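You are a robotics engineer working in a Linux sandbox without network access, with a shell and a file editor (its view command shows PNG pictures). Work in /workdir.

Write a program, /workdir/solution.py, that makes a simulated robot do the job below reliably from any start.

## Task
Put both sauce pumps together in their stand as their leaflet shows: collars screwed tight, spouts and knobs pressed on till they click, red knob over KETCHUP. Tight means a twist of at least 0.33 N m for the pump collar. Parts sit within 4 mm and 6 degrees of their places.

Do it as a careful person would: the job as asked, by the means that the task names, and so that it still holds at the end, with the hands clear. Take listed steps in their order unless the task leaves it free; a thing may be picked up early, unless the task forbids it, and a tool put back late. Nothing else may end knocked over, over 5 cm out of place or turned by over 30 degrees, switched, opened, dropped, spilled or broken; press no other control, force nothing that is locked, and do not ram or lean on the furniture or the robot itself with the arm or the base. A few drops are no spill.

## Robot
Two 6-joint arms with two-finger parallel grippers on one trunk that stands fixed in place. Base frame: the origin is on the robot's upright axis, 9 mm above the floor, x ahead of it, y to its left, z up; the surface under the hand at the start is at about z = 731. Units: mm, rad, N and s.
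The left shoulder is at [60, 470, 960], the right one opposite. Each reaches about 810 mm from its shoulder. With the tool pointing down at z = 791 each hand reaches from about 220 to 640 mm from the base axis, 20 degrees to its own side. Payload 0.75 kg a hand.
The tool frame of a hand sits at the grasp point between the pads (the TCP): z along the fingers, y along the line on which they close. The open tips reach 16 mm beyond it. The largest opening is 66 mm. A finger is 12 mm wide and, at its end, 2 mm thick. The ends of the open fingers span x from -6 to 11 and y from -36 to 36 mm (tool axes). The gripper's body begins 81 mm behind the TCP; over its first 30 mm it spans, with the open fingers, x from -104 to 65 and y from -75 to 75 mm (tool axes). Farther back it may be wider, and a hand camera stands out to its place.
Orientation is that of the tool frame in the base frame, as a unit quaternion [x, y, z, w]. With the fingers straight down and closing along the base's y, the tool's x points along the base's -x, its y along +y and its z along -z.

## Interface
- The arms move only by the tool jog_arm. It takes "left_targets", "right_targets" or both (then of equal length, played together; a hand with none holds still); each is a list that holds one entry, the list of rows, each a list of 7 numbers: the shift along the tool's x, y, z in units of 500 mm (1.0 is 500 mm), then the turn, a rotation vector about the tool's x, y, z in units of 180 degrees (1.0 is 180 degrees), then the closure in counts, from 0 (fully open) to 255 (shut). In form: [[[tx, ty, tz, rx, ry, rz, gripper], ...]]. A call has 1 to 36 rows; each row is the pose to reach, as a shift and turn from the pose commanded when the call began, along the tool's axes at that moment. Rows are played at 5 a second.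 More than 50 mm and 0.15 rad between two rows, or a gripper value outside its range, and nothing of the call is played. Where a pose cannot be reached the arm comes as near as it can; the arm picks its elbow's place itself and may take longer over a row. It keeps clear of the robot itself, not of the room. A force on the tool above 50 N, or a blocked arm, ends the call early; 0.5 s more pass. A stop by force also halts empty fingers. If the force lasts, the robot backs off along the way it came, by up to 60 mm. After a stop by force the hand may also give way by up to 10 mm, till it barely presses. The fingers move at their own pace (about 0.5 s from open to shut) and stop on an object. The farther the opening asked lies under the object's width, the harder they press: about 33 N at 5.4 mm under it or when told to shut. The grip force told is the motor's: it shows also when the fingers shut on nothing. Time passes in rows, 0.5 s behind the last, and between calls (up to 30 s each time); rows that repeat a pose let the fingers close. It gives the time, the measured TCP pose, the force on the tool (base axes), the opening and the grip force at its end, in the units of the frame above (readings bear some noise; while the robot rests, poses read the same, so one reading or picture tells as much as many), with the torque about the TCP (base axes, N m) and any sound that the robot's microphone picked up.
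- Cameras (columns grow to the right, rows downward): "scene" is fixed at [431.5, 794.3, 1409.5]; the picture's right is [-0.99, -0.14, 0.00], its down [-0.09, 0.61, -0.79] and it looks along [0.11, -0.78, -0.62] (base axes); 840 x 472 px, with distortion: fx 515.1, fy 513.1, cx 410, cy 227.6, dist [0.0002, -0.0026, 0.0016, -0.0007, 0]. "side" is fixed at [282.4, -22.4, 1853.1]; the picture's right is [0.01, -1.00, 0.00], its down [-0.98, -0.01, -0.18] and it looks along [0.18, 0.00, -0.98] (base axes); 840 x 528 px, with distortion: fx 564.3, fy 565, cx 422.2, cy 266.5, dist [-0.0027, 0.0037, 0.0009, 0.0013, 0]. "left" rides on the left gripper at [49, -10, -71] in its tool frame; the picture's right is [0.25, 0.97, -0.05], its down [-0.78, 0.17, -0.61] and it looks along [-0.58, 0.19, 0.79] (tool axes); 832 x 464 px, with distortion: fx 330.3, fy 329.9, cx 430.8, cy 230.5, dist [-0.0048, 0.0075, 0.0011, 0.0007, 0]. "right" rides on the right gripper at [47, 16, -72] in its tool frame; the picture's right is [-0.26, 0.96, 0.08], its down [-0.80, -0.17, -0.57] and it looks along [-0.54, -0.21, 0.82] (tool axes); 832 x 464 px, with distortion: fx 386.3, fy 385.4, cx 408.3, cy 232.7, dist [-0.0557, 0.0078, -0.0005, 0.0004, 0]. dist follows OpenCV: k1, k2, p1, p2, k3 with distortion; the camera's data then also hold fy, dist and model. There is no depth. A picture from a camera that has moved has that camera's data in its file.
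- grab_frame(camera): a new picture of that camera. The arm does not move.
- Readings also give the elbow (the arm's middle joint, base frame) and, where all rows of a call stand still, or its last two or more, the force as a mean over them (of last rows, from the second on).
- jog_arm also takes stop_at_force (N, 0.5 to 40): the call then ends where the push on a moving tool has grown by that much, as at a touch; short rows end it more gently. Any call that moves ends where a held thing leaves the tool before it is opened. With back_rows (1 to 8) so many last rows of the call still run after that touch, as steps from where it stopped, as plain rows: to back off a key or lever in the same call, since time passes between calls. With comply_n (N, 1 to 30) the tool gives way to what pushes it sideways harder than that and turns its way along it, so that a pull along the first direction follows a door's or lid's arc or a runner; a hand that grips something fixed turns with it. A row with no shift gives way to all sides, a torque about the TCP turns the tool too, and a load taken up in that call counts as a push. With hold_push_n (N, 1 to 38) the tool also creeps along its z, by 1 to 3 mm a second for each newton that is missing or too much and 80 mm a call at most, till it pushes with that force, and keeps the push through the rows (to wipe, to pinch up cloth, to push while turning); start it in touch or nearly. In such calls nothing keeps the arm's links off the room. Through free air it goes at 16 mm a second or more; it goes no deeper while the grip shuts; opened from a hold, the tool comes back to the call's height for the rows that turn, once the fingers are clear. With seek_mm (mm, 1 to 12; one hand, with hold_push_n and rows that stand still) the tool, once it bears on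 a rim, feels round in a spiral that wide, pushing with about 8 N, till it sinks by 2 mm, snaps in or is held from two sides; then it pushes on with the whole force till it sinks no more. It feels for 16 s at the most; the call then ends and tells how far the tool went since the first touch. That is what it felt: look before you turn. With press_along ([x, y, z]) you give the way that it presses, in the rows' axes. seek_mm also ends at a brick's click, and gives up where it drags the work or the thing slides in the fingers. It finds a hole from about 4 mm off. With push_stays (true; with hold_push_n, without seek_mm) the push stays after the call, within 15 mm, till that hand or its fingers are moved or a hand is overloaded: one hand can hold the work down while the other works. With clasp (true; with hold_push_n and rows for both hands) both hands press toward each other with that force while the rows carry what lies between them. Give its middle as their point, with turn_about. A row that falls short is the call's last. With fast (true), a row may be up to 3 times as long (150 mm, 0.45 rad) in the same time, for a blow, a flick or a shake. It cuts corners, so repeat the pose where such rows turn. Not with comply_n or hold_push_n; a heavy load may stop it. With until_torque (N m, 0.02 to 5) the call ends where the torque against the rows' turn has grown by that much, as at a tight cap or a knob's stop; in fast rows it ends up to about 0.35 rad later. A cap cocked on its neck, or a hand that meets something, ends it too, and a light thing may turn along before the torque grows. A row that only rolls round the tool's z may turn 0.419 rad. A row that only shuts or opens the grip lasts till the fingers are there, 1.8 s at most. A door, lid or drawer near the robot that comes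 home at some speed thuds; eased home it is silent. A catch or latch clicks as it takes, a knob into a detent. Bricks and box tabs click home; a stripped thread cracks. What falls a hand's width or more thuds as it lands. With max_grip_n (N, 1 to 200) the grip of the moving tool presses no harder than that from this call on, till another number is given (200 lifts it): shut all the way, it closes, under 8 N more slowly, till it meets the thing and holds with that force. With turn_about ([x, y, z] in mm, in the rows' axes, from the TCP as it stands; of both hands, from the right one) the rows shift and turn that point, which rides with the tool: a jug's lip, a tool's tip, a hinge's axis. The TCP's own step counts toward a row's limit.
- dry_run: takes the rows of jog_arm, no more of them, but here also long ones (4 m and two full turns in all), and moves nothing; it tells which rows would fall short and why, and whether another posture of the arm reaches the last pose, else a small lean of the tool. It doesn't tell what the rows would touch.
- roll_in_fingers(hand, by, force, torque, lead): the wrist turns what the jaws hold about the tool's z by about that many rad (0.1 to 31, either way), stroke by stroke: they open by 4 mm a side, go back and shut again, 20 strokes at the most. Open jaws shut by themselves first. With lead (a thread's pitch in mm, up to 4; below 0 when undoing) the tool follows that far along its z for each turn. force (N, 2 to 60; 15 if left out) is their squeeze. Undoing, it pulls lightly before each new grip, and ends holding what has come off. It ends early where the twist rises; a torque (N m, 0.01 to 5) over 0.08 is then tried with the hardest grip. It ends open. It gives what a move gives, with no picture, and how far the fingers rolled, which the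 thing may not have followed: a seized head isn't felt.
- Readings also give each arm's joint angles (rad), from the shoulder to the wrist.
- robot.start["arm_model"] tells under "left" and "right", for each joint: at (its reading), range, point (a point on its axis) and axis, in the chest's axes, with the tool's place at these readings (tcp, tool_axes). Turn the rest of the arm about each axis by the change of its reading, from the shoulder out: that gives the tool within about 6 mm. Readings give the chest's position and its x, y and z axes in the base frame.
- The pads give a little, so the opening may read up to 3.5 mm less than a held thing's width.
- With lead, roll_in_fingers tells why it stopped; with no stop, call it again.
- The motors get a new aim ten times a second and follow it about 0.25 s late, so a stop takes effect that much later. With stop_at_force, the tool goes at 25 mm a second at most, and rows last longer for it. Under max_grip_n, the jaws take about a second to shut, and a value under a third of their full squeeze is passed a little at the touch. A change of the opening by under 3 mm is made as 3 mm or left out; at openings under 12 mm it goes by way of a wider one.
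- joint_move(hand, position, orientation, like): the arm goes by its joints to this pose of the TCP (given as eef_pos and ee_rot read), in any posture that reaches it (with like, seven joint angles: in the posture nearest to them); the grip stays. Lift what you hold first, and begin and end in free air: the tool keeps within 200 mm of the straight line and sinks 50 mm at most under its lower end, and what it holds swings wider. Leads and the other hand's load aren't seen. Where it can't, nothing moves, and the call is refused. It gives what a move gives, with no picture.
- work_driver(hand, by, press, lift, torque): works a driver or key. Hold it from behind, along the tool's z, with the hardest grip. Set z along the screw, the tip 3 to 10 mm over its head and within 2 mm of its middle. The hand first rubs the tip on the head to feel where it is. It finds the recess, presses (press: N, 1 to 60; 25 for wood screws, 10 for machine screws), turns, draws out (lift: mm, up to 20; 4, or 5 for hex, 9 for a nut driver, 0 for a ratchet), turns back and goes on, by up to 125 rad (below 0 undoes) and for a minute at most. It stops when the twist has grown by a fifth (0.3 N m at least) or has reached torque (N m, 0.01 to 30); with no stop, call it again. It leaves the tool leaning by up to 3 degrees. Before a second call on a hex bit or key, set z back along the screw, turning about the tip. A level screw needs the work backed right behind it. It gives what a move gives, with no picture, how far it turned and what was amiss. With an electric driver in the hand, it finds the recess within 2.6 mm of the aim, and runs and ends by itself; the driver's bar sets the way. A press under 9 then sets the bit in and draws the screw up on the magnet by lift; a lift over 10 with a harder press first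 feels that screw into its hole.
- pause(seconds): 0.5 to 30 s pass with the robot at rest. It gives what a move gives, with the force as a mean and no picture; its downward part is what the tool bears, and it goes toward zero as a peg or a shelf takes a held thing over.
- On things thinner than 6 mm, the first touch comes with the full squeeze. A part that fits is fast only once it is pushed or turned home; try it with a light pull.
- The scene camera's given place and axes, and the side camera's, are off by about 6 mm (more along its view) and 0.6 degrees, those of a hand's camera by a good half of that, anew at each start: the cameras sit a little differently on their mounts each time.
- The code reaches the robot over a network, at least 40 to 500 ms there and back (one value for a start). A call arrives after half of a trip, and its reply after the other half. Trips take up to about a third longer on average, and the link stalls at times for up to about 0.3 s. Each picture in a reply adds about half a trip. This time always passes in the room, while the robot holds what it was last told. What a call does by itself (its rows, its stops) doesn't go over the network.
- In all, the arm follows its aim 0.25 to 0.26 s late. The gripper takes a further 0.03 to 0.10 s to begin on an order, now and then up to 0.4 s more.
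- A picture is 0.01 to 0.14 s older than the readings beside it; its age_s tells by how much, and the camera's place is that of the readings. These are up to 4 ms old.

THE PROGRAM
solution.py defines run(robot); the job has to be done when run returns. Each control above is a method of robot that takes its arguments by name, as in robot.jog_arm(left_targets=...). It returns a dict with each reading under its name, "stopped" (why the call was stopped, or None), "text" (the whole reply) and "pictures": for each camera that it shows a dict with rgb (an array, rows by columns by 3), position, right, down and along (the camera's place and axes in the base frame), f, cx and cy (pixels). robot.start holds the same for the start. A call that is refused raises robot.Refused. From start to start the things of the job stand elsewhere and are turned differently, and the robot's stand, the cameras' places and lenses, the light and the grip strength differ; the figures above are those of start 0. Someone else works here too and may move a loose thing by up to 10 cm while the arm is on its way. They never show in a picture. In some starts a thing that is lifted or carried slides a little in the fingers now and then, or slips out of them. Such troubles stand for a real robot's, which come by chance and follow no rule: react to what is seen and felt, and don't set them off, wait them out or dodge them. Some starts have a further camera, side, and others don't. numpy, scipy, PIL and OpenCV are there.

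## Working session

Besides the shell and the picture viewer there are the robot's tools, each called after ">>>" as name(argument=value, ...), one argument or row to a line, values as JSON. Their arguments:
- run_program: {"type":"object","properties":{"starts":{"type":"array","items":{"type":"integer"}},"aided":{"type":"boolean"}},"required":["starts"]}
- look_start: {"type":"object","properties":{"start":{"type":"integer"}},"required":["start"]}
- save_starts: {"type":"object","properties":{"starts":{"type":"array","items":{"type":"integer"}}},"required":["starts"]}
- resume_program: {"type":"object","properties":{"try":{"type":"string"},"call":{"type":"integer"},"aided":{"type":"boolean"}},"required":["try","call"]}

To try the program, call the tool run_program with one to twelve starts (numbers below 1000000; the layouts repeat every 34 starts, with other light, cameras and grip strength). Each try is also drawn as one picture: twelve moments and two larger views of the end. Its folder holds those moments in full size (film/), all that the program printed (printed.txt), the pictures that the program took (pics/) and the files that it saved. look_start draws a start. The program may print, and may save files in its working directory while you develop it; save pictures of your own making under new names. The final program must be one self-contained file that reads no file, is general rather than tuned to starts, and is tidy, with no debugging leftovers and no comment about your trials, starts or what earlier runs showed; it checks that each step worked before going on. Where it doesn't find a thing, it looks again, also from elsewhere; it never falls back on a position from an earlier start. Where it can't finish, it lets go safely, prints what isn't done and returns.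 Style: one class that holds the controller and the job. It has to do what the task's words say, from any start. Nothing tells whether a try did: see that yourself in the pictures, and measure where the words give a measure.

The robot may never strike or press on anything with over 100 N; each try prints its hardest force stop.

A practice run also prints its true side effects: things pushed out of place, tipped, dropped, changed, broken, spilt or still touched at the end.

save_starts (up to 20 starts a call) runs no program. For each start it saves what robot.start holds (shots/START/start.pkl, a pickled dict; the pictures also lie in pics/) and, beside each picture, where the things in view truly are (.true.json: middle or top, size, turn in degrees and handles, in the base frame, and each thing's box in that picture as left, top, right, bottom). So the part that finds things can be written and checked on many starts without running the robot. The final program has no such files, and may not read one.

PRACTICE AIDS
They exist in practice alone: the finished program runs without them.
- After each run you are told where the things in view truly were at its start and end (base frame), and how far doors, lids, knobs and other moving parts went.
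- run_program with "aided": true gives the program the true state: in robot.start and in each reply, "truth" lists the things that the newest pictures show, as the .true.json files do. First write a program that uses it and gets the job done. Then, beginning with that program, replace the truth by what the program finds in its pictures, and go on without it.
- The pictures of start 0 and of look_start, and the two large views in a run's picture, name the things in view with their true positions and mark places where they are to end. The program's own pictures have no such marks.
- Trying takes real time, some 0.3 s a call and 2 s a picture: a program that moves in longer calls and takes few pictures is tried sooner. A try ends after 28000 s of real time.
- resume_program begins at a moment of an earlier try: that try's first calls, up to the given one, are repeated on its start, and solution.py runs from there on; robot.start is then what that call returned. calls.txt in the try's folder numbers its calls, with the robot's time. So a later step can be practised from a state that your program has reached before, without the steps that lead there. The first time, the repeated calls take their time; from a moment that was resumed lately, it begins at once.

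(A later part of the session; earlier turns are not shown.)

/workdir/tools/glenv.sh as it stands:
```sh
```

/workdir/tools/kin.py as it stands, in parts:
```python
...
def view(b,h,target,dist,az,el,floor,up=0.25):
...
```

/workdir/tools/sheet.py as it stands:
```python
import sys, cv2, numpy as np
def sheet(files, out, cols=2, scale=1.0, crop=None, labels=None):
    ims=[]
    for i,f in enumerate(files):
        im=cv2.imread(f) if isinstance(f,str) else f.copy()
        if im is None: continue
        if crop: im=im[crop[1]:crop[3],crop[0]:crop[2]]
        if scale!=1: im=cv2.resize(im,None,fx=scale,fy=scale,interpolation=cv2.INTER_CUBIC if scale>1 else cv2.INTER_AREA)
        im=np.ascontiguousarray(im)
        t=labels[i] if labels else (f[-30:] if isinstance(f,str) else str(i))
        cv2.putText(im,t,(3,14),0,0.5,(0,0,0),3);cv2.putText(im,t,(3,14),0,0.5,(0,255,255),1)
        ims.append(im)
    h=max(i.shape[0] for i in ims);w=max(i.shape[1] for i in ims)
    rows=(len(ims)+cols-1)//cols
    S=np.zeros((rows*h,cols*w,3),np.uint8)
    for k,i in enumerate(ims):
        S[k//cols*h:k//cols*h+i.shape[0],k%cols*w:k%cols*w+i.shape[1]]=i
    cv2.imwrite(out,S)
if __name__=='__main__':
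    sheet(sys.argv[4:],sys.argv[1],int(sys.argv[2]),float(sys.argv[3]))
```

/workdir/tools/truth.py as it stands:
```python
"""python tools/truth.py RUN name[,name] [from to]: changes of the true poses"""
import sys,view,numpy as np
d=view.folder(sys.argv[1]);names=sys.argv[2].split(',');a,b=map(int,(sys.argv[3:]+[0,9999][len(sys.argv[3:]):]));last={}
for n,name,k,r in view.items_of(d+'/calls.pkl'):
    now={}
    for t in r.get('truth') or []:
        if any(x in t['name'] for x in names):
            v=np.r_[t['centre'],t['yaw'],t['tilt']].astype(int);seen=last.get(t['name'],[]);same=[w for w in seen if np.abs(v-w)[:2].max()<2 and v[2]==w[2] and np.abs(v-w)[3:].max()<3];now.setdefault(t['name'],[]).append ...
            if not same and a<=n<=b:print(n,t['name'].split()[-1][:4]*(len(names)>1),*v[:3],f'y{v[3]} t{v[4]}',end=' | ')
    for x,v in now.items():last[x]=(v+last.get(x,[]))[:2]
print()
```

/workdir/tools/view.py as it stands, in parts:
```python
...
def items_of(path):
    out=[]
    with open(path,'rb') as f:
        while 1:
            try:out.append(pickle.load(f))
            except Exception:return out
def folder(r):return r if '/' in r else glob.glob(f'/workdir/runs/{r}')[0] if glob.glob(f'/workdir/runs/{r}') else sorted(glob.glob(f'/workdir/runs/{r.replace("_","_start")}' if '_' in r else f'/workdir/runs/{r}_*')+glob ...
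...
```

```bash
cd /workdir && . tools/env.sh && ts_ 021_86 27 31 170; python tools/truth.py 021_86 pan 20 35; ts_ 021_69 27 33 200;  python tools/truth.py 021_69 pan 20 35; tr_ 020_86 28 38 170; python tools/truth.py 020_86 pan 20 40; tr_ 020_78 143 151 170; python tools/truth.py 020_78 lid 140 153;  ts_ 021_75 838 842 170; python tools/truth.py 021_75 spout 834 843
```

```text
27 glide L [390.1 214.8 770.3] t20 a-90 err [-0. 0.5 -0.2] F [-4.7 3.4 2.7] w 12.1
28 open_to L 0.00 -> 2.0
29 !! stopped in row 5 (left hand): the held thing L the tool; the commanded pose is now the measured one
29 xx glide RuntimeError('the L arm was stopped in row 5 (left hand): the held thing left the tool; the commanded pose is now the measured one')
29 xx pick RuntimeError('the L arm was stopped in row 5 (left hand): the held thing left the tool; the commanded pose is now the measured one')
29 recover
30 open_to L 12.43 -> 12.1
31 hop L [390.1 216.9 803.2] t20 a-90 err [-6.5 -0.3 -2.4] 
29  414 216 753 y90 t0 | 
27 glide L [454.8 235.2 780.8] t10 a-20 err [-0.2 -0.1 0.6] F [0.2 0.2 2. ] w 11.5
28 open_to L 0.00 -> 1.9
29 glide L [454.8 235.2 815.8] t10 a-20 err [-1.8 1. -2.5] F [-1.2 0.3 -4.1] w 1.9
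30 look L stand 0.51 pan23:0.47 held [419.7 148.1 789.5] tilt 1.0 yaw -19.4
30 insert L pan#0
31 !! stopped in row 25 (left hand): the held thing L the tool; the commanded pose is now the measured one
31 xx travel RuntimeError('the L arm was stopped in row 25 (left hand): the held thing left the tool; the commanded pose is now the measured one')
31 xx carry RuntimeError('the L arm was stopped in row 25 (left hand): the held thing left the tool; the commanded pose is now the measured one')
31 xx insert RuntimeError('the L arm was stopped in row 25 (left hand): the held thing left the tool; the commanded pose is now the measured one')
31 recover
32 open_to L 12.24 -> 12.2
33 hop L [493.6 19.6 887.9] t18 a-29 err [1.8 13.5 -4.9] 
29  423 139 796 y-110 t1 | 30  424 139 797 y-110 t1 | 31  460 -117 779 y-83 t17 | 
28 open_to L 0.00 -> 2.0
29 glide L [389.8 214.7 804.3] t20 a-90 err [-0.7 0.1 -2.5] [0.1 0.1 -0.3] F [-0.7 1.2 -4.4] Mz -0.05 w 2.0
30 look L stand 0.68 sta1:0.59 pan23:0.78 held [412.8 215.1 777.8] tilt 1.3 yaw 0.3
30 insert L pan#0
30 carry L arr(1, 4, 4) 17.30
31 travel L [457. -28.8 793.8] t21 a-87 err [-0.9 -0.2 -1. ]
31 watch R [482.1 -27.4 756.5] arr(3, 6) 55
31 park left
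32 travel L [357.4 439.5 1094.9] t23 a-6 err [0.2 -1.2 1.8]
33 travel R [357.3 -125.2 822.2] t27 a46 err [0.2 0.6 -0.4]
35 look L R stand 0.64 pan23:0.31 gra24:0.57 jar26:0.04 spr37:0.48 bal41:0.30 held [360.7 461.7 1069.8] tilt 2.8 yaw 85.1
35 find jar#26 0.00 [659.7 -193.6 745.4] tilt 0.0 yaw -158.4 
37 !! stopped in row 13 (left hand): the held thing L the tool; the commanded pose is now the measured one
37 xx glide RuntimeError('the L arm was stopped in row 13 (left hand): the held thing left the tool; the commanded pose is now the measured one')
37 xx close_in RuntimeError('the L arm was stopped in row 13 (left hand): the held thing left the tool; the commanded pose is now the measured one')
37 xx insert RuntimeError('the L arm was stopped in row 13 (left hand): the held thing left the tool; the commanded pose is now the measured one')
37 recover
37 withdraw left
38 open_to L 12.43 -> 12.1
29  417 215 786 y90 t0 | 31  487 -26 773 y93 t1 | 32  362 463 1071 y175 t4 | 36  445 165 876 y124 t2 | 37  462 56 766 y102 t0 | 
143 glide R [691.1 -304.4 784. ] t40 a6 err [-0.1 1.2 -1.2] [-0.1 0.1 0.3] F [-6.9 -2.6 4.2] Mz -0.03 w 52.9
144 glide R [691.1 -304.4 784. ] t40 a6 err [-0.5 1.3 -1.1] [0.1 0.2 0. ] F [5.1 3. -4.3] Mz 0.02 w 52.9
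145 glide R [691.1 -304.4 784. ] t40 a6 err [0.2 0.5 0.5] [0.1 -0.1 0.2] F [7.6 3.2 -4. ] Mz -0.01 w 52.9
145 -> [691.1 -304.4 784. ] t40 a6
146 open_to R 0.00 -> 34.2
147 glide R [691.1 -304.4 819. ] t40 a6 err [-0.7 -1.6 -1.2] [-0.3 0.2 -0.1] F [2. -0.1 -3.9] Mz -0.01 w 34.2
148 look R stand 0.77 lid27:0.79 held [676.9 -303. 790.1] tilt 0.4 yaw -9.0
148 insert R lid#-1
148 carry R arr(1, 4, 4) 20
148 park left
149 travel L [355.4 438.1 1094.2] t22 a-5 err [-1.8 -1.7 0.8] 
150 !! stopped in row 5 (right hand): the held thing L the tool; the commanded pose is now the measured one
150 xx travel RuntimeError('the R arm was stopped in row 5 (right hand): the held thing L the tool; the commanded pose is now the measured one')
150 xx carry RuntimeError('the R arm was stopped in row 5 (right hand): the held thing L the tool; the commanded pose is now the measured one')
150 xx insert RuntimeError('the R arm was stopped in row 5 (right hand): the held thing L the tool; the commanded pose is now the measured one')
150 recover
150 withdraw right
151 open_to R 53.02 -> 52.9
146  681 -307 768 y-99 t0 | 147  680 -307 801 y-99 t0 | 149  680 -307 802 y-99 t0 | 150  717 -303 767 y-92 t0 | 
838 look L stand 0.79 spo32:0.84
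839 glide L [549. 340.3 787.8] t32 a31 err [-0.4 0.1 0.5] F [-6.2 1.7 1.9] w 32.6
840 open_to L 0.00 -> 14.4
841 !! stopped in row 6 (left hand): the held thing L the tool; the commanded pose is now the measured one
841 xx glide RuntimeError('the L arm was stopped in row 6 (left hand): the held thing left the tool; the commanded pose is now the measured one')
841 xx pick RuntimeError('the L arm was stopped in row 6 (left hand): the held thing left the tool; the commanded pose is now the measured one')
841 recover
842 open_to L 32.93 -> 33.0
841  561 330 758 y43 t92 | 
```

```bash
cd /workdir && . tools/env.sh && tr_ 021_75 878 890 170; python - <<'E'
import view
for n,name,k,r in view.items_of(view.folder('021_75')+'/calls.pkl'):
    if n==888:print(r['text'][:420])
E
ts_ 021_71 30 52 150; python tools/truth.py 021_71 pan 28 52
```

```text
878 look L stand 0.69 spo32:0.44
879 glide L [543. 40.3 915. ] t41 a4 err [0. -0. -0.7] [0.4 0. -0.4] F [-7.5 8.9 -0.1] Mz 0.02 w 21.8
880 look L stand 0.66 spo32:0.27 col35:0.38 kno39:0.56
881 glide L [548.9 40.5 900. ] t40 a4 err [0.3 -0.6 -0. ] [0.1 -0.4 0. ] F [-6.8 8.7 -0.6] Mz -0.07 w 21.8
881 -> [548.9 40.5 900. ] t40 a4
881 press L [548.9 40.5 891.9] t40 a4 40
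882 glide L [548.9 40.5 900. ] t40 a4 err [2.6 1.6 1.3] [0. -0.3 -0.1] F [4.3 -3.5 1.4] Mz -0.08 w 7.7
883 glide L [548.9 40.5 901.3] t40 a4 err [2.6 1.2 -0.8] [-0.1 -0.2 0.1] F [-4.7 6. 8.8] Mz -0.08 w 7.7
884 glide L [548.9 40.5 900.5] t40 a4 err [1.6 1.5 0. ] [0. -0. 0.1] F [6.8 -6.3 10.7] Mz -0.18 w 7.7
885 glide L [548.9 40.5 900.5] t40 a4 err [0.1 1.3 -0.7] [-0.1 0.2 0.2] F [6.6 -6.5 15.1] Mz -0.11 w 7.7
886 glide L [548.9 40.5 899.8] t40 a4 err [0.5 1. -0.5] [-0.2 0.2 0.3] F [-7.3 9.9 27.2] Mz -0.04 w 7.7
887 glide L [548.9 40.5 899.3] t40 a4 err [1.1 0.8 -0.4] [-0.2 0.1 0.2] F [9. -10.3 33.5] Mz -0.05 w 7.7
888 !! None heard: snap
888 xx glide RuntimeError('the L arm was left short of its aim')
888 xx press RuntimeError('the L arm was left short of its aim')
888 xx push_home RuntimeError('the L arm was left short of its aim')
888 recover
888 withdraw left
889 open_to L 20.04 -> 19.8
890 hop L [551. 44.7 900.3] t41 a5 err [0.6 14.5 -1.3] 
time: 1468.8
left_eef_pos: [549.6, 27.8, 902.5]
left_ee_rot: [-0.04, 0.931, -0.013, 0.363]
left_contact_force: [7.3, -7.2, 35.4]
left_moment: [-0.01, -0.13, 0.0]
left_gripper_width: 7.7
left_grasp_force: 32.9
left_joint angles: [0.895, 0.897, 0.0, 0.843, -0.681, 1.004, 1.241]
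left_elbow: [229.8, 258.1, 1100.1]
right_eef_pos: [362.2, -444.6, 1093.9]
right_ee_rot: [-0.077, 0.976, -0.009, 0.202]
right_contact_force: [4.
30 glide L [459.3 242.4 805.3] t30 a-87 err [-1.8 0.8 -0.6] F [-0.1 0.7 -4.6] w 1.5
31 look L stand 0.75 sta1:0.23 pan23:0.89 held [482. 224.5 780.1] tilt 1.1 yaw 3.1
31 insert L pan#0
35 look L R stand 0.67 pan23:0.60 jar25:0.57 bar30:0.46 kno39:0.54 held [542.9 -23.9 773.3] tilt 0.9 yaw 2.1
36 glide L [517.5 -5.4 786.9] t30 a-87 err [-2. -0.4 -1.4] F [1. -1.9 1.7] w 1.5
37 glide L [517.5 -5.4 786.9] t30 a-87 err [-1.4 -0.8 -1.2] F [-10.5 8.7 2.1] w 1.5
38 glide L [517.5 -5.4 786.9] t30 a-87 err [0.3 -0.3 0.9] F [-4.6 3.9 -0.7] w 1.5
40 look L R stand 0.64 pan23:0.51 jar26:0.36 bar30:0.50 kno39:0.56 held [542.6 -24.9 763.1] tilt 0.3 yaw 2.8
41 glide L [517.5 -5. 780.3] t30 a-87 err [-0.1 -0.6 1.7] F [-6.6 5.1 2.9] w 1.5
43 look L R stand 0.69 pan23:0.69 bar30:0.50 spr38:0.56 kno39:0.56 held [541.3 -25. 757.6] tilt 0.4 yaw 3.6
44 glide L [517.8 -4.9 779.8] t30 a-88 err [0.4 -0.6 1.6] F [-8.6 6. 3.3] w 1.5
45 open_to L 11.98 -> 11.8
46 glide L [517.3 5.8 819.4] t30 a-88 err [-1. -0.1 -2.1] F [10.4 -9.2 -3.1] w 11.8
46 check_seat pan#23 L right
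48 look L R stand 0.69 pan23:0.75 jar25:0.57 bar30:0.46 spr38:0.44 kno39:0.55
48 pose_in pan [-1.5 1.2 -0.4 0.1 -0.4 2.8] 0.75
48 xx check_seat RuntimeError('the pan is not in its place')
48 xx insert RuntimeError('the pan is not in its place')
48 recover
48 pose_in pan [-1.5 1.2 -0.4 0.1 -0.4 2.8] 0.75
48 plan pan#23 [542.1 -24.9 754.7] t180 a-74 6 -> {cost=9.57 arm=right grip=194 spot=None} 
48 pick R pan#23 194
48 park left
51 look R stand 0.60 sta1:0.56 pan23:0.89 spr37:0.32
52 glide R [519.9 -31. 797.3] t28 a97 err [0.3 -0.9 1.3] F [-11.3 -7.9 1.9] w 12.2
30  485 222 787 y92 t0 | 32  545 -26 779 y91 t1 | 36  542 -27 767 y92 t0 | 38  545 -27 769 y92 t0 | 40  546 -28 772 y92 t0 | 41  544 -27 764 y92 t1 | 44  545 -27 763 y92 t1 | 
```

```bash
cd /workdir && . tools/env.sh && ts_ 021_86 94 130 150 | cut -c1-150 | head -50; ls runs/021_start86/state* | tail -12; python tools/truth.py 021_86 pan 94 135
```

```text
94 !! stopped in row 10 (left hand): the held thing L the tool; the commanded pose is now the measured one heard: thud, thud
94 xx travel RuntimeError('the L arm was stopped in row 10 (left hand): the held thing left the tool; the commanded pose is now the measured one')
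94 xx carry RuntimeError('the L arm was stopped in row 10 (left hand): the held thing left the tool; the commanded pose is now the measured one')
94 xx insert RuntimeError('the L arm was stopped in row 10 (left hand): the held thing left the tool; the commanded pose is now the measured one')
94 recover
95 open_to L 12.43 -> 12.1
96 hop L [403.5 -8.9 1092.3] t39 a-82 err [-4.7 -0.7 -5.9] 
97 glide L [402.7 4.3 1132.5] t39 a-82 err [-2.3 -1. -1.4] F [-0.7 0. -4.6] w 12.1
97 seek pan#23
99 look scene side stand 0.68 bar29:0.00 bar30:0.00 spo32:0.51 plu34:0.48 spr38:0.36
100 hop R [357.9 -439.4 1092.6] t23 a6 err [-8.4 2.1 -4. ] 
102 look R stand 0.56 bar29:0.00 bar30:0.00 spo32:0.33 plu34:0.12 spr37:0.17 spr38:0.44
102 find barrel#29 0.35 [392.2 -1.8 766.8] tilt 92.7 yaw -146.7
102 find barrel#30 0.31 [392.6 -1.4 771.9] tilt 95.9 yaw -147.5
102 find spring#37 0.32 [688.5 -273. 754.4] tilt 71.0 yaw -28.0
102 find pan#23 0.74 [364.7 -32.6 744.3] tilt 9.6 yaw -166.2 
102 pose_in pan [2.4 -9.3 10.4 -122.2 1.5 -9.1] 0.7419354838709677
102 plan pan#23 [482.8 -27.4 753.3] t180 a71 8 -> {cost=7.43 arm=left grip=221 spot=None} 
102 pick L pan#23 221
102 park right
105 look L stand 0.40 sta1:0.40 pan23:0.93 gra24:0.44 jar26:0.00 spo32:0.36 spr38:0.27 kno40:0.17
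105 redness knob#40 33 -> 0.38 
105 find knob#40 0.37 [473.1 -444.3 739.4] tilt 7.0 yaw 82.8 
106 glide L [333. -36.4 779.3] t21 a-61 err [-2.4 0.6 -1.2] F [-2.3 1.9 2.7] w 12.1
107 look L stand 0.44 sta1:0.27 pan23:0.87 gra24:0.32 spo32:0.31 spr38:0.21 kno40:0.23
108 glide L [334.4 -38.2 762. ] t22 a-59 err [0.5 -0.4 0.4] F [0.9 0.1 2.3] w 12.1
109 open_to L 0.00 -> 2.0
110 glide L [334.4 -38.2 797. ] t22 a-59 err [0.2 0.8 -1.8] F [3.2 -4.5 -4.3] w 2.0
111 look L stand 0.49 sta1:0.27 pan23:0.80 bar30:0.00 held [360.8 -31. 774.2] tilt 6.8 yaw 13.1
111 insert L pan#0
116 look L R stand 0.60 pan23:0.48 bar30:0.00 bal42:0.00 held [482.1 -30.6 779.8] tilt 3.8 yaw 2.0
116 find barrel#30 0.36 [398.5 4.4 768.5] tilt 93.9 yaw -145.4
117 glide L [459.1 -28.7 783.7] t25 a-86 err [2.5 -4.1 14.7] F [9. -9.5 3.7] w 2.0
119 look L R stand 0.53 pan23:0.10 jar25:0.32 bar30:0.01 bal42:0.00 held [485.7 -32.5 775.1] tilt 1.5 yaw 3.5
119 find barrel#30 0.41 [397.1 4.7 769.8] tilt 94.6 yaw -145.4
119 refit pan#23 0.49 [485.3 -36.4 775.7] tilt 10.0 yaw 4.9
120 glide L [458.6 -19.9 781.1] t37 a-84 err [-0.1 -7.9 15.1] F [6.8 -7.7 2.6] w 2.0
122 look L R stand 0.49 pan23:0.13 lid28:0.03 bar29:0.00 bar30:0.01 plu33:0.00 kno39:0.34 bal41:0.00 bal42:0.00 held [482.8 -35.9 776. ] tilt 1.5 yaw 
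122 find barrel#30 0.33 [397.5 9.3 760.4] tilt 88.7 yaw -149.2
122 refit pan#23 0.53 [482.5 -30.3 775. ] tilt 11.2 yaw 3.9
123 glide L [459. -20.8 780.7] t49 a-86 err [0.8 -6.9 12.8] F [1.8 -2.3 7.5] w 2.0
125 look L R stand 0.54 pan23:0.12 bar30:0.03 plu33:0.00 bal41:0.45 bal42:0.00 held [483.2 -35.2 773.1] tilt 1.2 yaw 3.2
125 find barrel#30 0.39 [397.9 -0.8 769.8] tilt 94.8 yaw -143.3
126 glide L [459.1 -20.7 773.5] t49 a-86 err [0.6 -7.8 19.6] F [-4.6 3.7 14.7] w 2.0
126 wiggle L [458.8 -23.5 788.1] t51 a-86
129 look L R stand 0.56 pan23:0.26 bar30:0.00 bal41:0.52 bal42:0.00 held [483. -34.6 773.3] tilt 2.7 yaw 3.2
129 refit pan#23 0.51 [482.8 -28.7 771.8] tilt 11.4 yaw 3.7
130 glide L [458.5 -21.3 779.7] t63 a-85 err [1. -10.7 26.4] F [-5.1 2.9 17.2] w 2.0
runs/021_start86/state_0044_insert.pkl
runs/021_start86/state_0091_recover.pkl
runs/021_start86/state_0092_insert.pkl
runs/021_start86/state_0094_recover.pkl
runs/021_start86/state_0097_seek.pkl
runs/021_start86/state_0102_pick.pkl
runs/021_start86/state_0111_insert.pkl
runs/021_start86/state_0155_recover.pkl
runs/021_start86/state_0156_end.pkl
runs/021_start86/state_0156_insert.pkl
runs/021_start86/state_0156_recover.pkl
runs/021_start86/state_0156_set_down.pkl
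94  366 -30 748 y103 t7 | 110  366 -28 781 y103 t7 | 112  488 -25 794 y93 t2 | 113  488 -27 788 y93 t6 | 117  491 -28 783 y95 t10 | 120  489 -26 783 y94 t11 | 123  490 -29 781 y93 t12 | 130  491 -37 798 y92 t6 | 
```

```bash
cd /workdir && . tools/env.sh && for r in 019_20 019_3 019_4 020_74 021_71 021_75; do echo $r; tr_ $r 0 9999 | grep -A6 "check_seat \(spout\|knob\)" | grep "pose_in" | cut -d' ' -f1,3-9 | tr '\n' '|' | cut -c1-700; echo; done; python tools/truth.py 021_71 stand 0 1100; ts_ 021_71 986 1014 140
```

```text
019_20
357 knob [-0.1 -0.4 -0. 0.3 0.4 -0.2]|369 knob [-0.6 -0.7 -0. 0.3 0.5 -1.6]|396 spout [-0.2 -1.9 -0.2 -1. -0.1 1.4]|407 spout [-0.9 -1.2 -5.8 -0.3 -0.3 -0.9]|

019_3

019_4
270 knob [0.3 -0.9 0. -0.1 0.2 0.3]|282 knob [0.3 -1.5 0. -0.5 0.4 -0.9]|382 spout [0.4 -2.4 -3.9 -0.4 -1. 1.4]|393 spout [-0.1 -2. -3.1 -0.2 -0.8 1.6]|

020_74
594 knob [1.5 -0.3 0. -0.3 -0.6 0.2]|608 knob [1.2 -1.7 -0. -0.3 -0.9 -1.5]|639 knob [-0.3 -1. -0. -0.3 0.1 0.2]|652 knob [-1.6 0.1 -0. -0. 0.7 -0.9]|797 spout [0.4 -3. -0.3 -0.6 -0. 1.1]|807 spout [-0.7 -3. -0.2 -0.7 -0.1 0.7]|

021_71
750 knob [-1.3 0.4 -0. -0.1 -0.2 -0.2]|765 knob [-1.4 -0.2 0. 0. -0.1 -1.8]|813 knob [-0.2 1.9 0. 0.3 0.3 0.2]|828 knob [-0.9 2.8 -0. 0.3 0.3 -0.7]|998 spout [-1.1 -3.4 -3.3 -0.2 0.6 1.3]|1014 spout [-0.1 -3.4 -3.5 -0. -0.1 2.|1048 spout [-0.3 -3.8 -0.2 -0.3 0.3 2.2]|

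021_75
728 knob [0.5 -0.4 0. -0.4 0. 0.9]|740 knob [1. -1.2 -0. 0.6 0.8 0.1]|766 knob [-0.1 -0. -0. -0.3 0.8 -0.4]|875 spout [0. 0. 0. -0. 0. 2.]|1002 spout [0.8 -1.5 -1.8 -0.4 0.4 1.7]|1103 spout [0. 0. 0. 0. 0. 2.]|


986 glide R [552.2 18. 908.2] t88 a74 err [-0.9 0.3 -0. ] F [-8.8 -5. 3.5] w 7.6
988 look R L stand 0.72 spo32:0.50 kno40:0.34 held [596.8 32.4 859.2] tilt 0.5 yaw -0.8
989 glide R [552.3 18. 897.9] t88 a74 err [0.8 -0.5 -0.2] F [-7.1 -3.7 3.6] w 7.6
991 look R L stand 0.71 spo32:0.44 held [598. 31.4 848.6] tilt 0.5 yaw -1.0
991 press R [552.3 17.7 893.2] t88 a74 10
992 glide R [552.3 17.7 897.8] t88 a74 err [0.3 -1.2 -3.4] F [2. 0.9 1.4] w 7.6
993 glide R [552.3 17.7 893.2] t88 a74 err [0.1 -0.3 -1.5] F [-6.2 -5. 6.3] w 7.6
994 glide R [552.3 17.7 891.7] t88 a74 err [0.5 -0.2 1.5] F [0.4 -0.5 1.3] w 7.6 [0. 0. 0.]
995 open_to R 21.79 -> 21.7
996 glide R [544.8 -10.5 923.6] t88 a74 err [0.4 0.1 0.1] F [6.9 5.1 -4.1] w 21.7
996 check_seat spout#32 R left
998 look R L stand 0.67 gra24:0.59 spo32:0.37 kno40:0.52
998 pose_in spout [-1.1 -3.4 -3.3 -0.2 0.6 1.3] 0.36936936936936937
998 real 62.0
998 push_home spout#32
998 park right
1000 hop R [619.5 -298.5 1070.7] t64 a13 err [-0.2 13.8 -2.1] 
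1003 look L stand 0.65 kno39:0.37
1004 glide L [583.2 31.7 907.9] t44 a-4 err [0.4 -0.5 0.1] F [-9.1 9.6 0.3] w 19.8
1005 look L stand 0.59 lid28:0.46 spo32:0.25 col35:0.53 kno39:0.46
1006 glide L [589.6 31.5 893.2] t44 a-4 err [0.9 -0.6 -0.2] F [-9.7 9. -1.1] w 19.8
1006 press L [589.6 31.5 883.9] t44 a-4 40
1007 glide L [589.6 31.5 893. ] t44 a-4 err [1.4 0.4 0.9] F [11.6 -13.2 0.9] w 7.6
1008 glide L [589.6 31.5 893.9] t44 a-4 err [1.7 0.7 -0.7] F [-5.1 5.4 9.4] w 7.6
1009 glide L [589.6 31.5 893.2] t44 a-4 err [0.1 1.2 -0.1] F [2.1 -0.4 9.4] w 7.6
1010 !! None heard: snap
1010 glide L [589.6 31.5 893.1] t44 a-4 err [-0.3 1.5 -1. ] F [-1.4 5.4 17.5] w 7.6
1011 glide L [589.6 31.5 892.1] t44 a-4 err [1.1 0.8 0.4] F [-9.9 11.8 -0.8] w 7.6 [0. 0. 0.]
1012 open_to L 19.92 -> 19.8
1013 glide L [576. 33. 932.9] t44 a-4 err [1.6 0. 1.5] F [10.8 -11.1 -0.5] w 19.8
1013 check_seat spout#32 left
1014 look L stand 0.64 lid27:0.55 col35:0.50 kno39:0.44
1014 pose_in spout [-0.1 -3.4 -3.5 -0. -0.1 2. ] None
1014 real 62.8
1014 put_in spout -1
1014 pose_in spout [-36.5 -97.8 89.3 17.4 -302.1 -96.2] None
1014 plan spout#31 [599.8 -70.2 844.5] t180 a-84 4 -> {cost=13.10 arm=right grip=1054 spot=None} 
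1014 pick R spout#31 1054
```

```bash
cd /workdir && . tools/env.sh && python tools/truth.py 019_20 spout,lid 385 420; python tools/truth.py 021_75 spout,lid 865 1003; python tools/truth.py 019_4 spout,lid 372 400; python tools/truth.py 020_74 spout,lid 785 815; for r in 019_start20 021_start75 019_start4; do ls runs/$r | grep -v state_ | tr '\n' ' '; echo; done; tr_ 019_20 396 408 | grep "glide\|!!" | cut -c1-120
```

```text
385 spou 526 -23 893 y-97 t2 | 389 spou 528 -23 884 y-97 t1 | 390 lid 584 -31 851 y-97 t0 | 390 spou 527 -24 879 y-97 t1 | 391 spou 526 -23 878 y-97 t1 | 393 spou 525 -21 875 y-101 t5 | 403 lid 584 -29 851 y-95 t0 | 403 spou 526 -18 875 y-108 t4 | 405 spou 527 -18 876 y-108 t0 | 
866 spou 532 39 885 y-88 t0 | 869 spou 531 39 883 y-88 t1 | 870 spou 531 39 878 y-89 t0 | 872 spou 529 38 876 y-88 t5 | 882 spou 530 39 877 y-89 t2 | 884 spou 529 40 876 y-89 t4 | 885 spou 529 40 874 y-90 t6 | 888 spou 529 40 875 y-90 t5 | 889 spou 530 38 876 y-90 t1 | 890 spou 531 38 877 y-90 t0 | 899 spou 530 39 876 y-90 t0 | 905 spou 530 37 876 y-89 t0 | 906 spou 531 37 877 y-89 t0 | 915 spou 530 37 876 y-89 t0 | 921 lid 587 38 852 y-86 t0 | 922 spou 531 36 877 y-89 t0 | 930 spou 530 36 876 y-89 t0 | 937 spou 530 36 877 y-89 t0 | 945 spou 530 36 876 y-89 t0 | 952 lid 590 40 852 y-87 t0 | 952 spou 534 39 876 y-90 t0 | 953 spou 534 39 877 y-90 t0 | 962 spou 533 39 876 y-90 t0 | 967 spou 533 37 876 y-89 t0 | 968 spou 533 37 877 y-89 t0 | 976 spou 532 38 876 y-89 t0 | 982 lid 588 40 852 y-87 t0 | 984 spou 532 37 877 y-89 t0 | 993 spou 532 37 876 y-89 t0 | 999 lid 587 41 856 y-86 t0 | 999 spou 531 38 880 y-89 t0 | 1000 lid 588 42 852 y-86 t0 | 1000 spou 531 39 877 y-89 t0 | 
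389 lid 560 -94 850 y-94 t1 | 391 lid 560 -94 849 y-93 t0 | 
785 spou 505 25 906 y-91 t2 | 788 spou 506 23 899 y-92 t2 | 791 spou 505 24 892 y-91 t2 | 792 lid 564 24 864 y-90 t0 | 792 spou 504 24 891 y-92 t2 | 794 spou 503 24 889 y-90 t5 | 803 spou 503 23 888 y-90 t2 | 804 spou 503 24 889 y-90 t2 | 805 spou 504 24 890 y-90 t0 | 
calls.pkl calls.txt clean.pkl code.py.txt film film.png looks.pkl pics printed.txt solution.py trace.txt 
calls.pkl calls.txt clean.pkl code.py.txt film film.png looks.pkl pics printed.txt solution.py trace.txt 
calls.pkl calls.txt clean.pkl code.py.txt film film.png looks.pkl pics printed.txt solution.py trace.txt 
400 glide R [545. -30.4 914.8] t42 a-8 err [-0.1 -0.3 0.2] [-0.2 -0.1 -0.1] F [-8. -10.9 -0.4] Mz -0.04 w 20.4
402 glide R [551.9 -31.6 899.4] t41 a-13 err [0.2 -0.4 0.3] [-0.2 -0.1 0.2] F [-8.5 -12.7 -0.7] Mz 0.05 w 20.4
403 !! None heard: snap
403 glide R [551.9 -31.6 899.7] t41 a-13 err [1.5 -0.3 -0.5] [0.2 -0.1 0.1] F [-5.1 -8.5 7.4] Mz 0.04 w 7.8 [-0. -0. -8.
404 glide R [551.9 -31.6 899.2] t41 a-13 err [1. -1.5 0.3] [-0.1 -0.1 -0.2] F [-0.6 -3.8 -2.6] Mz 0.06 w 7.8 [0. 0. 0.]
406 glide R [538.4 -29.6 938.6] t41 a-13 err [0.6 -0.7 3.8] [0.1 -0.4 0. ] F [-1.2 -1.4 -3.5] Mz -0.02 w 20.7
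```

```bash
cd /workdir && . tools/env.sh && sed -n 1,60p tools/view.py | cut -c1-220
```

```text
"""python tools/view.py RUN N[:cam][,N..] [zoom=part#|held|shape] [mode=o|r|l] [cols=3] [r=60] [px=400]"""
import sys,glob,pickle,numpy as np,cv2
sys.path[:0]=['/workdir/tools','/workdir/build']
from sol import *
from sheet import sheet
PAL=np.random.default_rng(3).integers(40,255,(256,3)).astype('u1');PAL[0]=0;PAL[1]=(30,70,30);PAL[3]=70;PAL[255]=0
def items_of(path):
    out=[]
    with open(path,'rb') as f:
        while 1:
            try:out.append(pickle.load(f))
            except Exception:return out
def folder(r):return r if '/' in r else glob.glob(f'/workdir/runs/{r}')[0] if glob.glob(f'/workdir/runs/{r}') else sorted(glob.glob(f'/workdir/runs/{r.replace("_","_start")}' if '_' in r else f'/workdir/runs/{r}_*')+glob
def undist(bgr,p):
    real,ideal=(np.array([[p['f'],0,p['cx']],[0,fy,p['cy']],[0,0,1]]) for fy in(p.get('fy',p['f']),p['f']))
    return cv2.remap(bgr,*cv2.initUndistortRectifyMap(real,np.array(p.get('dist',np.zeros(5)),float),None,ideal,bgr.shape[1::-1],cv2.CV_32FC1),cv2.INTER_CUBIC,borderMode=cv2.BORDER_REPLICATE)
INDEX={}
def file_of(d,k):
    if d not in INDEX:
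        import json;INDEX[d]={}
        for f in sorted(glob.glob(d+'/pics/*.json')):
            if '.true' not in f:j=json.load(open(f));INDEX[d].setdefault((tuple(j['position']),tuple(j['along']),j.get('age_s')),f[:-4]+'png')
    p=k['pic'];return INDEX[d].get((tuple(map(float,p['position'])),tuple(map(float,p['along'])),p.get('age_s')),f"{d}/pics/{k['n']:03}_{k['name']}.png")
def image(d,k):return undist(cv2.imread(file_of(d,k)),k['pic'])
def draw(bgr,k,mode='o',zoom=None,r=60,px=400):
    p=k['pic'];Ci=inverse(k['C']);f=p['f'];cen=np.array([p['cx'],p['cy']]);h,w=bgr.shape[:2];ang=np.arctan2(p['right'][2],-p['down'][2])
    if mode=='l':bgr=PAL[k['labels'] if k['labels'].ndim==2 and k['labels'].shape[1]>1 else cv2.imdecode(k['labels'],0)]
    A=np.eye(3)[:2];size=(w,h)
    if k['name'] in HANDS and abs(ang)>np.pi/2:A=np.array([[-1.,0,w-1],[0,-1,h-1]])
    if zoom is not None:
        if zoom=='tips':P=apply(Ci@min(k['tools'].values(),key=lambda t:np.abs(apply(Ci@t[0],TIPS)[:2]).sum()/max(apply(Ci@t[0],TIPS)[2],1))[0],TIPS)
        elif ',' in zoom:P=apply(Ci,np.array(eval(zoom),float))
        else:
            g=[x for x in k['frames'] if x[0]!='finger' and(zoom=='held' and x[5] or str(x[4])==zoom or x[0]==zoom)]
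            P=min((apply(scaled(Ci@x[1],x[2]),MESHES[x[0]].middle) for x in g),key=lambda P:norm(P[:2])+1e3*(P[2]<0)) if g else np.array([0,0,100.])
        m=P[:2]/P[2]*f+cen;s=px/2/(r*f/P[2]);A=cv2.getRotationMatrix2D(tuple(m),np.degrees(ang),s);A[:,2]+=px/2-m;size=(px,px)
    im=cv2.warpAffine(bgr,A,size,flags=cv2.INTER_NEAREST if mode=='l' else cv2.INTER_CUBIC)
    if mode!='r':
        e=outline([(MESHES[x[0]],scaled(Ci@x[1],x[2])) for x in k['frames']],f,3 if zoom is None else 5/s);uv=(e.P[:,:2]/e.P[:,2:]*f+cen)@A[:,:2].T+A[:,2]
        for (u,v),i in zip(uv,e.item):
            if 0<=u<size[0]-1 and 0<=v<size[1]-1:im[round(v):round(v)+1+(zoom is not None),round(u):round(u)+1+(zoom is not None)]=(255,255,255) if mode=='l' else (255,0,255) if k['frames'][i][0] in KINDS else (0,255,255
    return im
if __name__=='__main__':
    d=folder(sys.argv[1]);K=items_of(d+'/looks.pkl');o=dict(a.split('=') for a in sys.argv[3:]);ims=[];lab=[]
    for t in sys.argv[2].split(','):
        n,_,cam=t.partition(':');a,_,b=n.partition('-')
        for k in K:
            if int(a)<=k['n']<=int(b or a) and k['name'].startswith(cam):
                for m in o.get('mode','o'):ims.append(draw(image(d,k),k,m,o.get('zoom'),float(o.get('r',60)),int(o.get('px',400))));lab.append(f"{k['n']} {k['name']}")
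    sheet(ims,'/workdir/v/a.png',min(len(ims),int(o.get('cols',4 if 'zoom' in o else 2))),float(o.get('scale',1)),labels=lab)
```

```bash
cd /workdir && . tools/env.sh && python tools/view.py 021_71 997,998,1003,1005 mode=o cols=2 scale=.7
```

```text
(no output)
```

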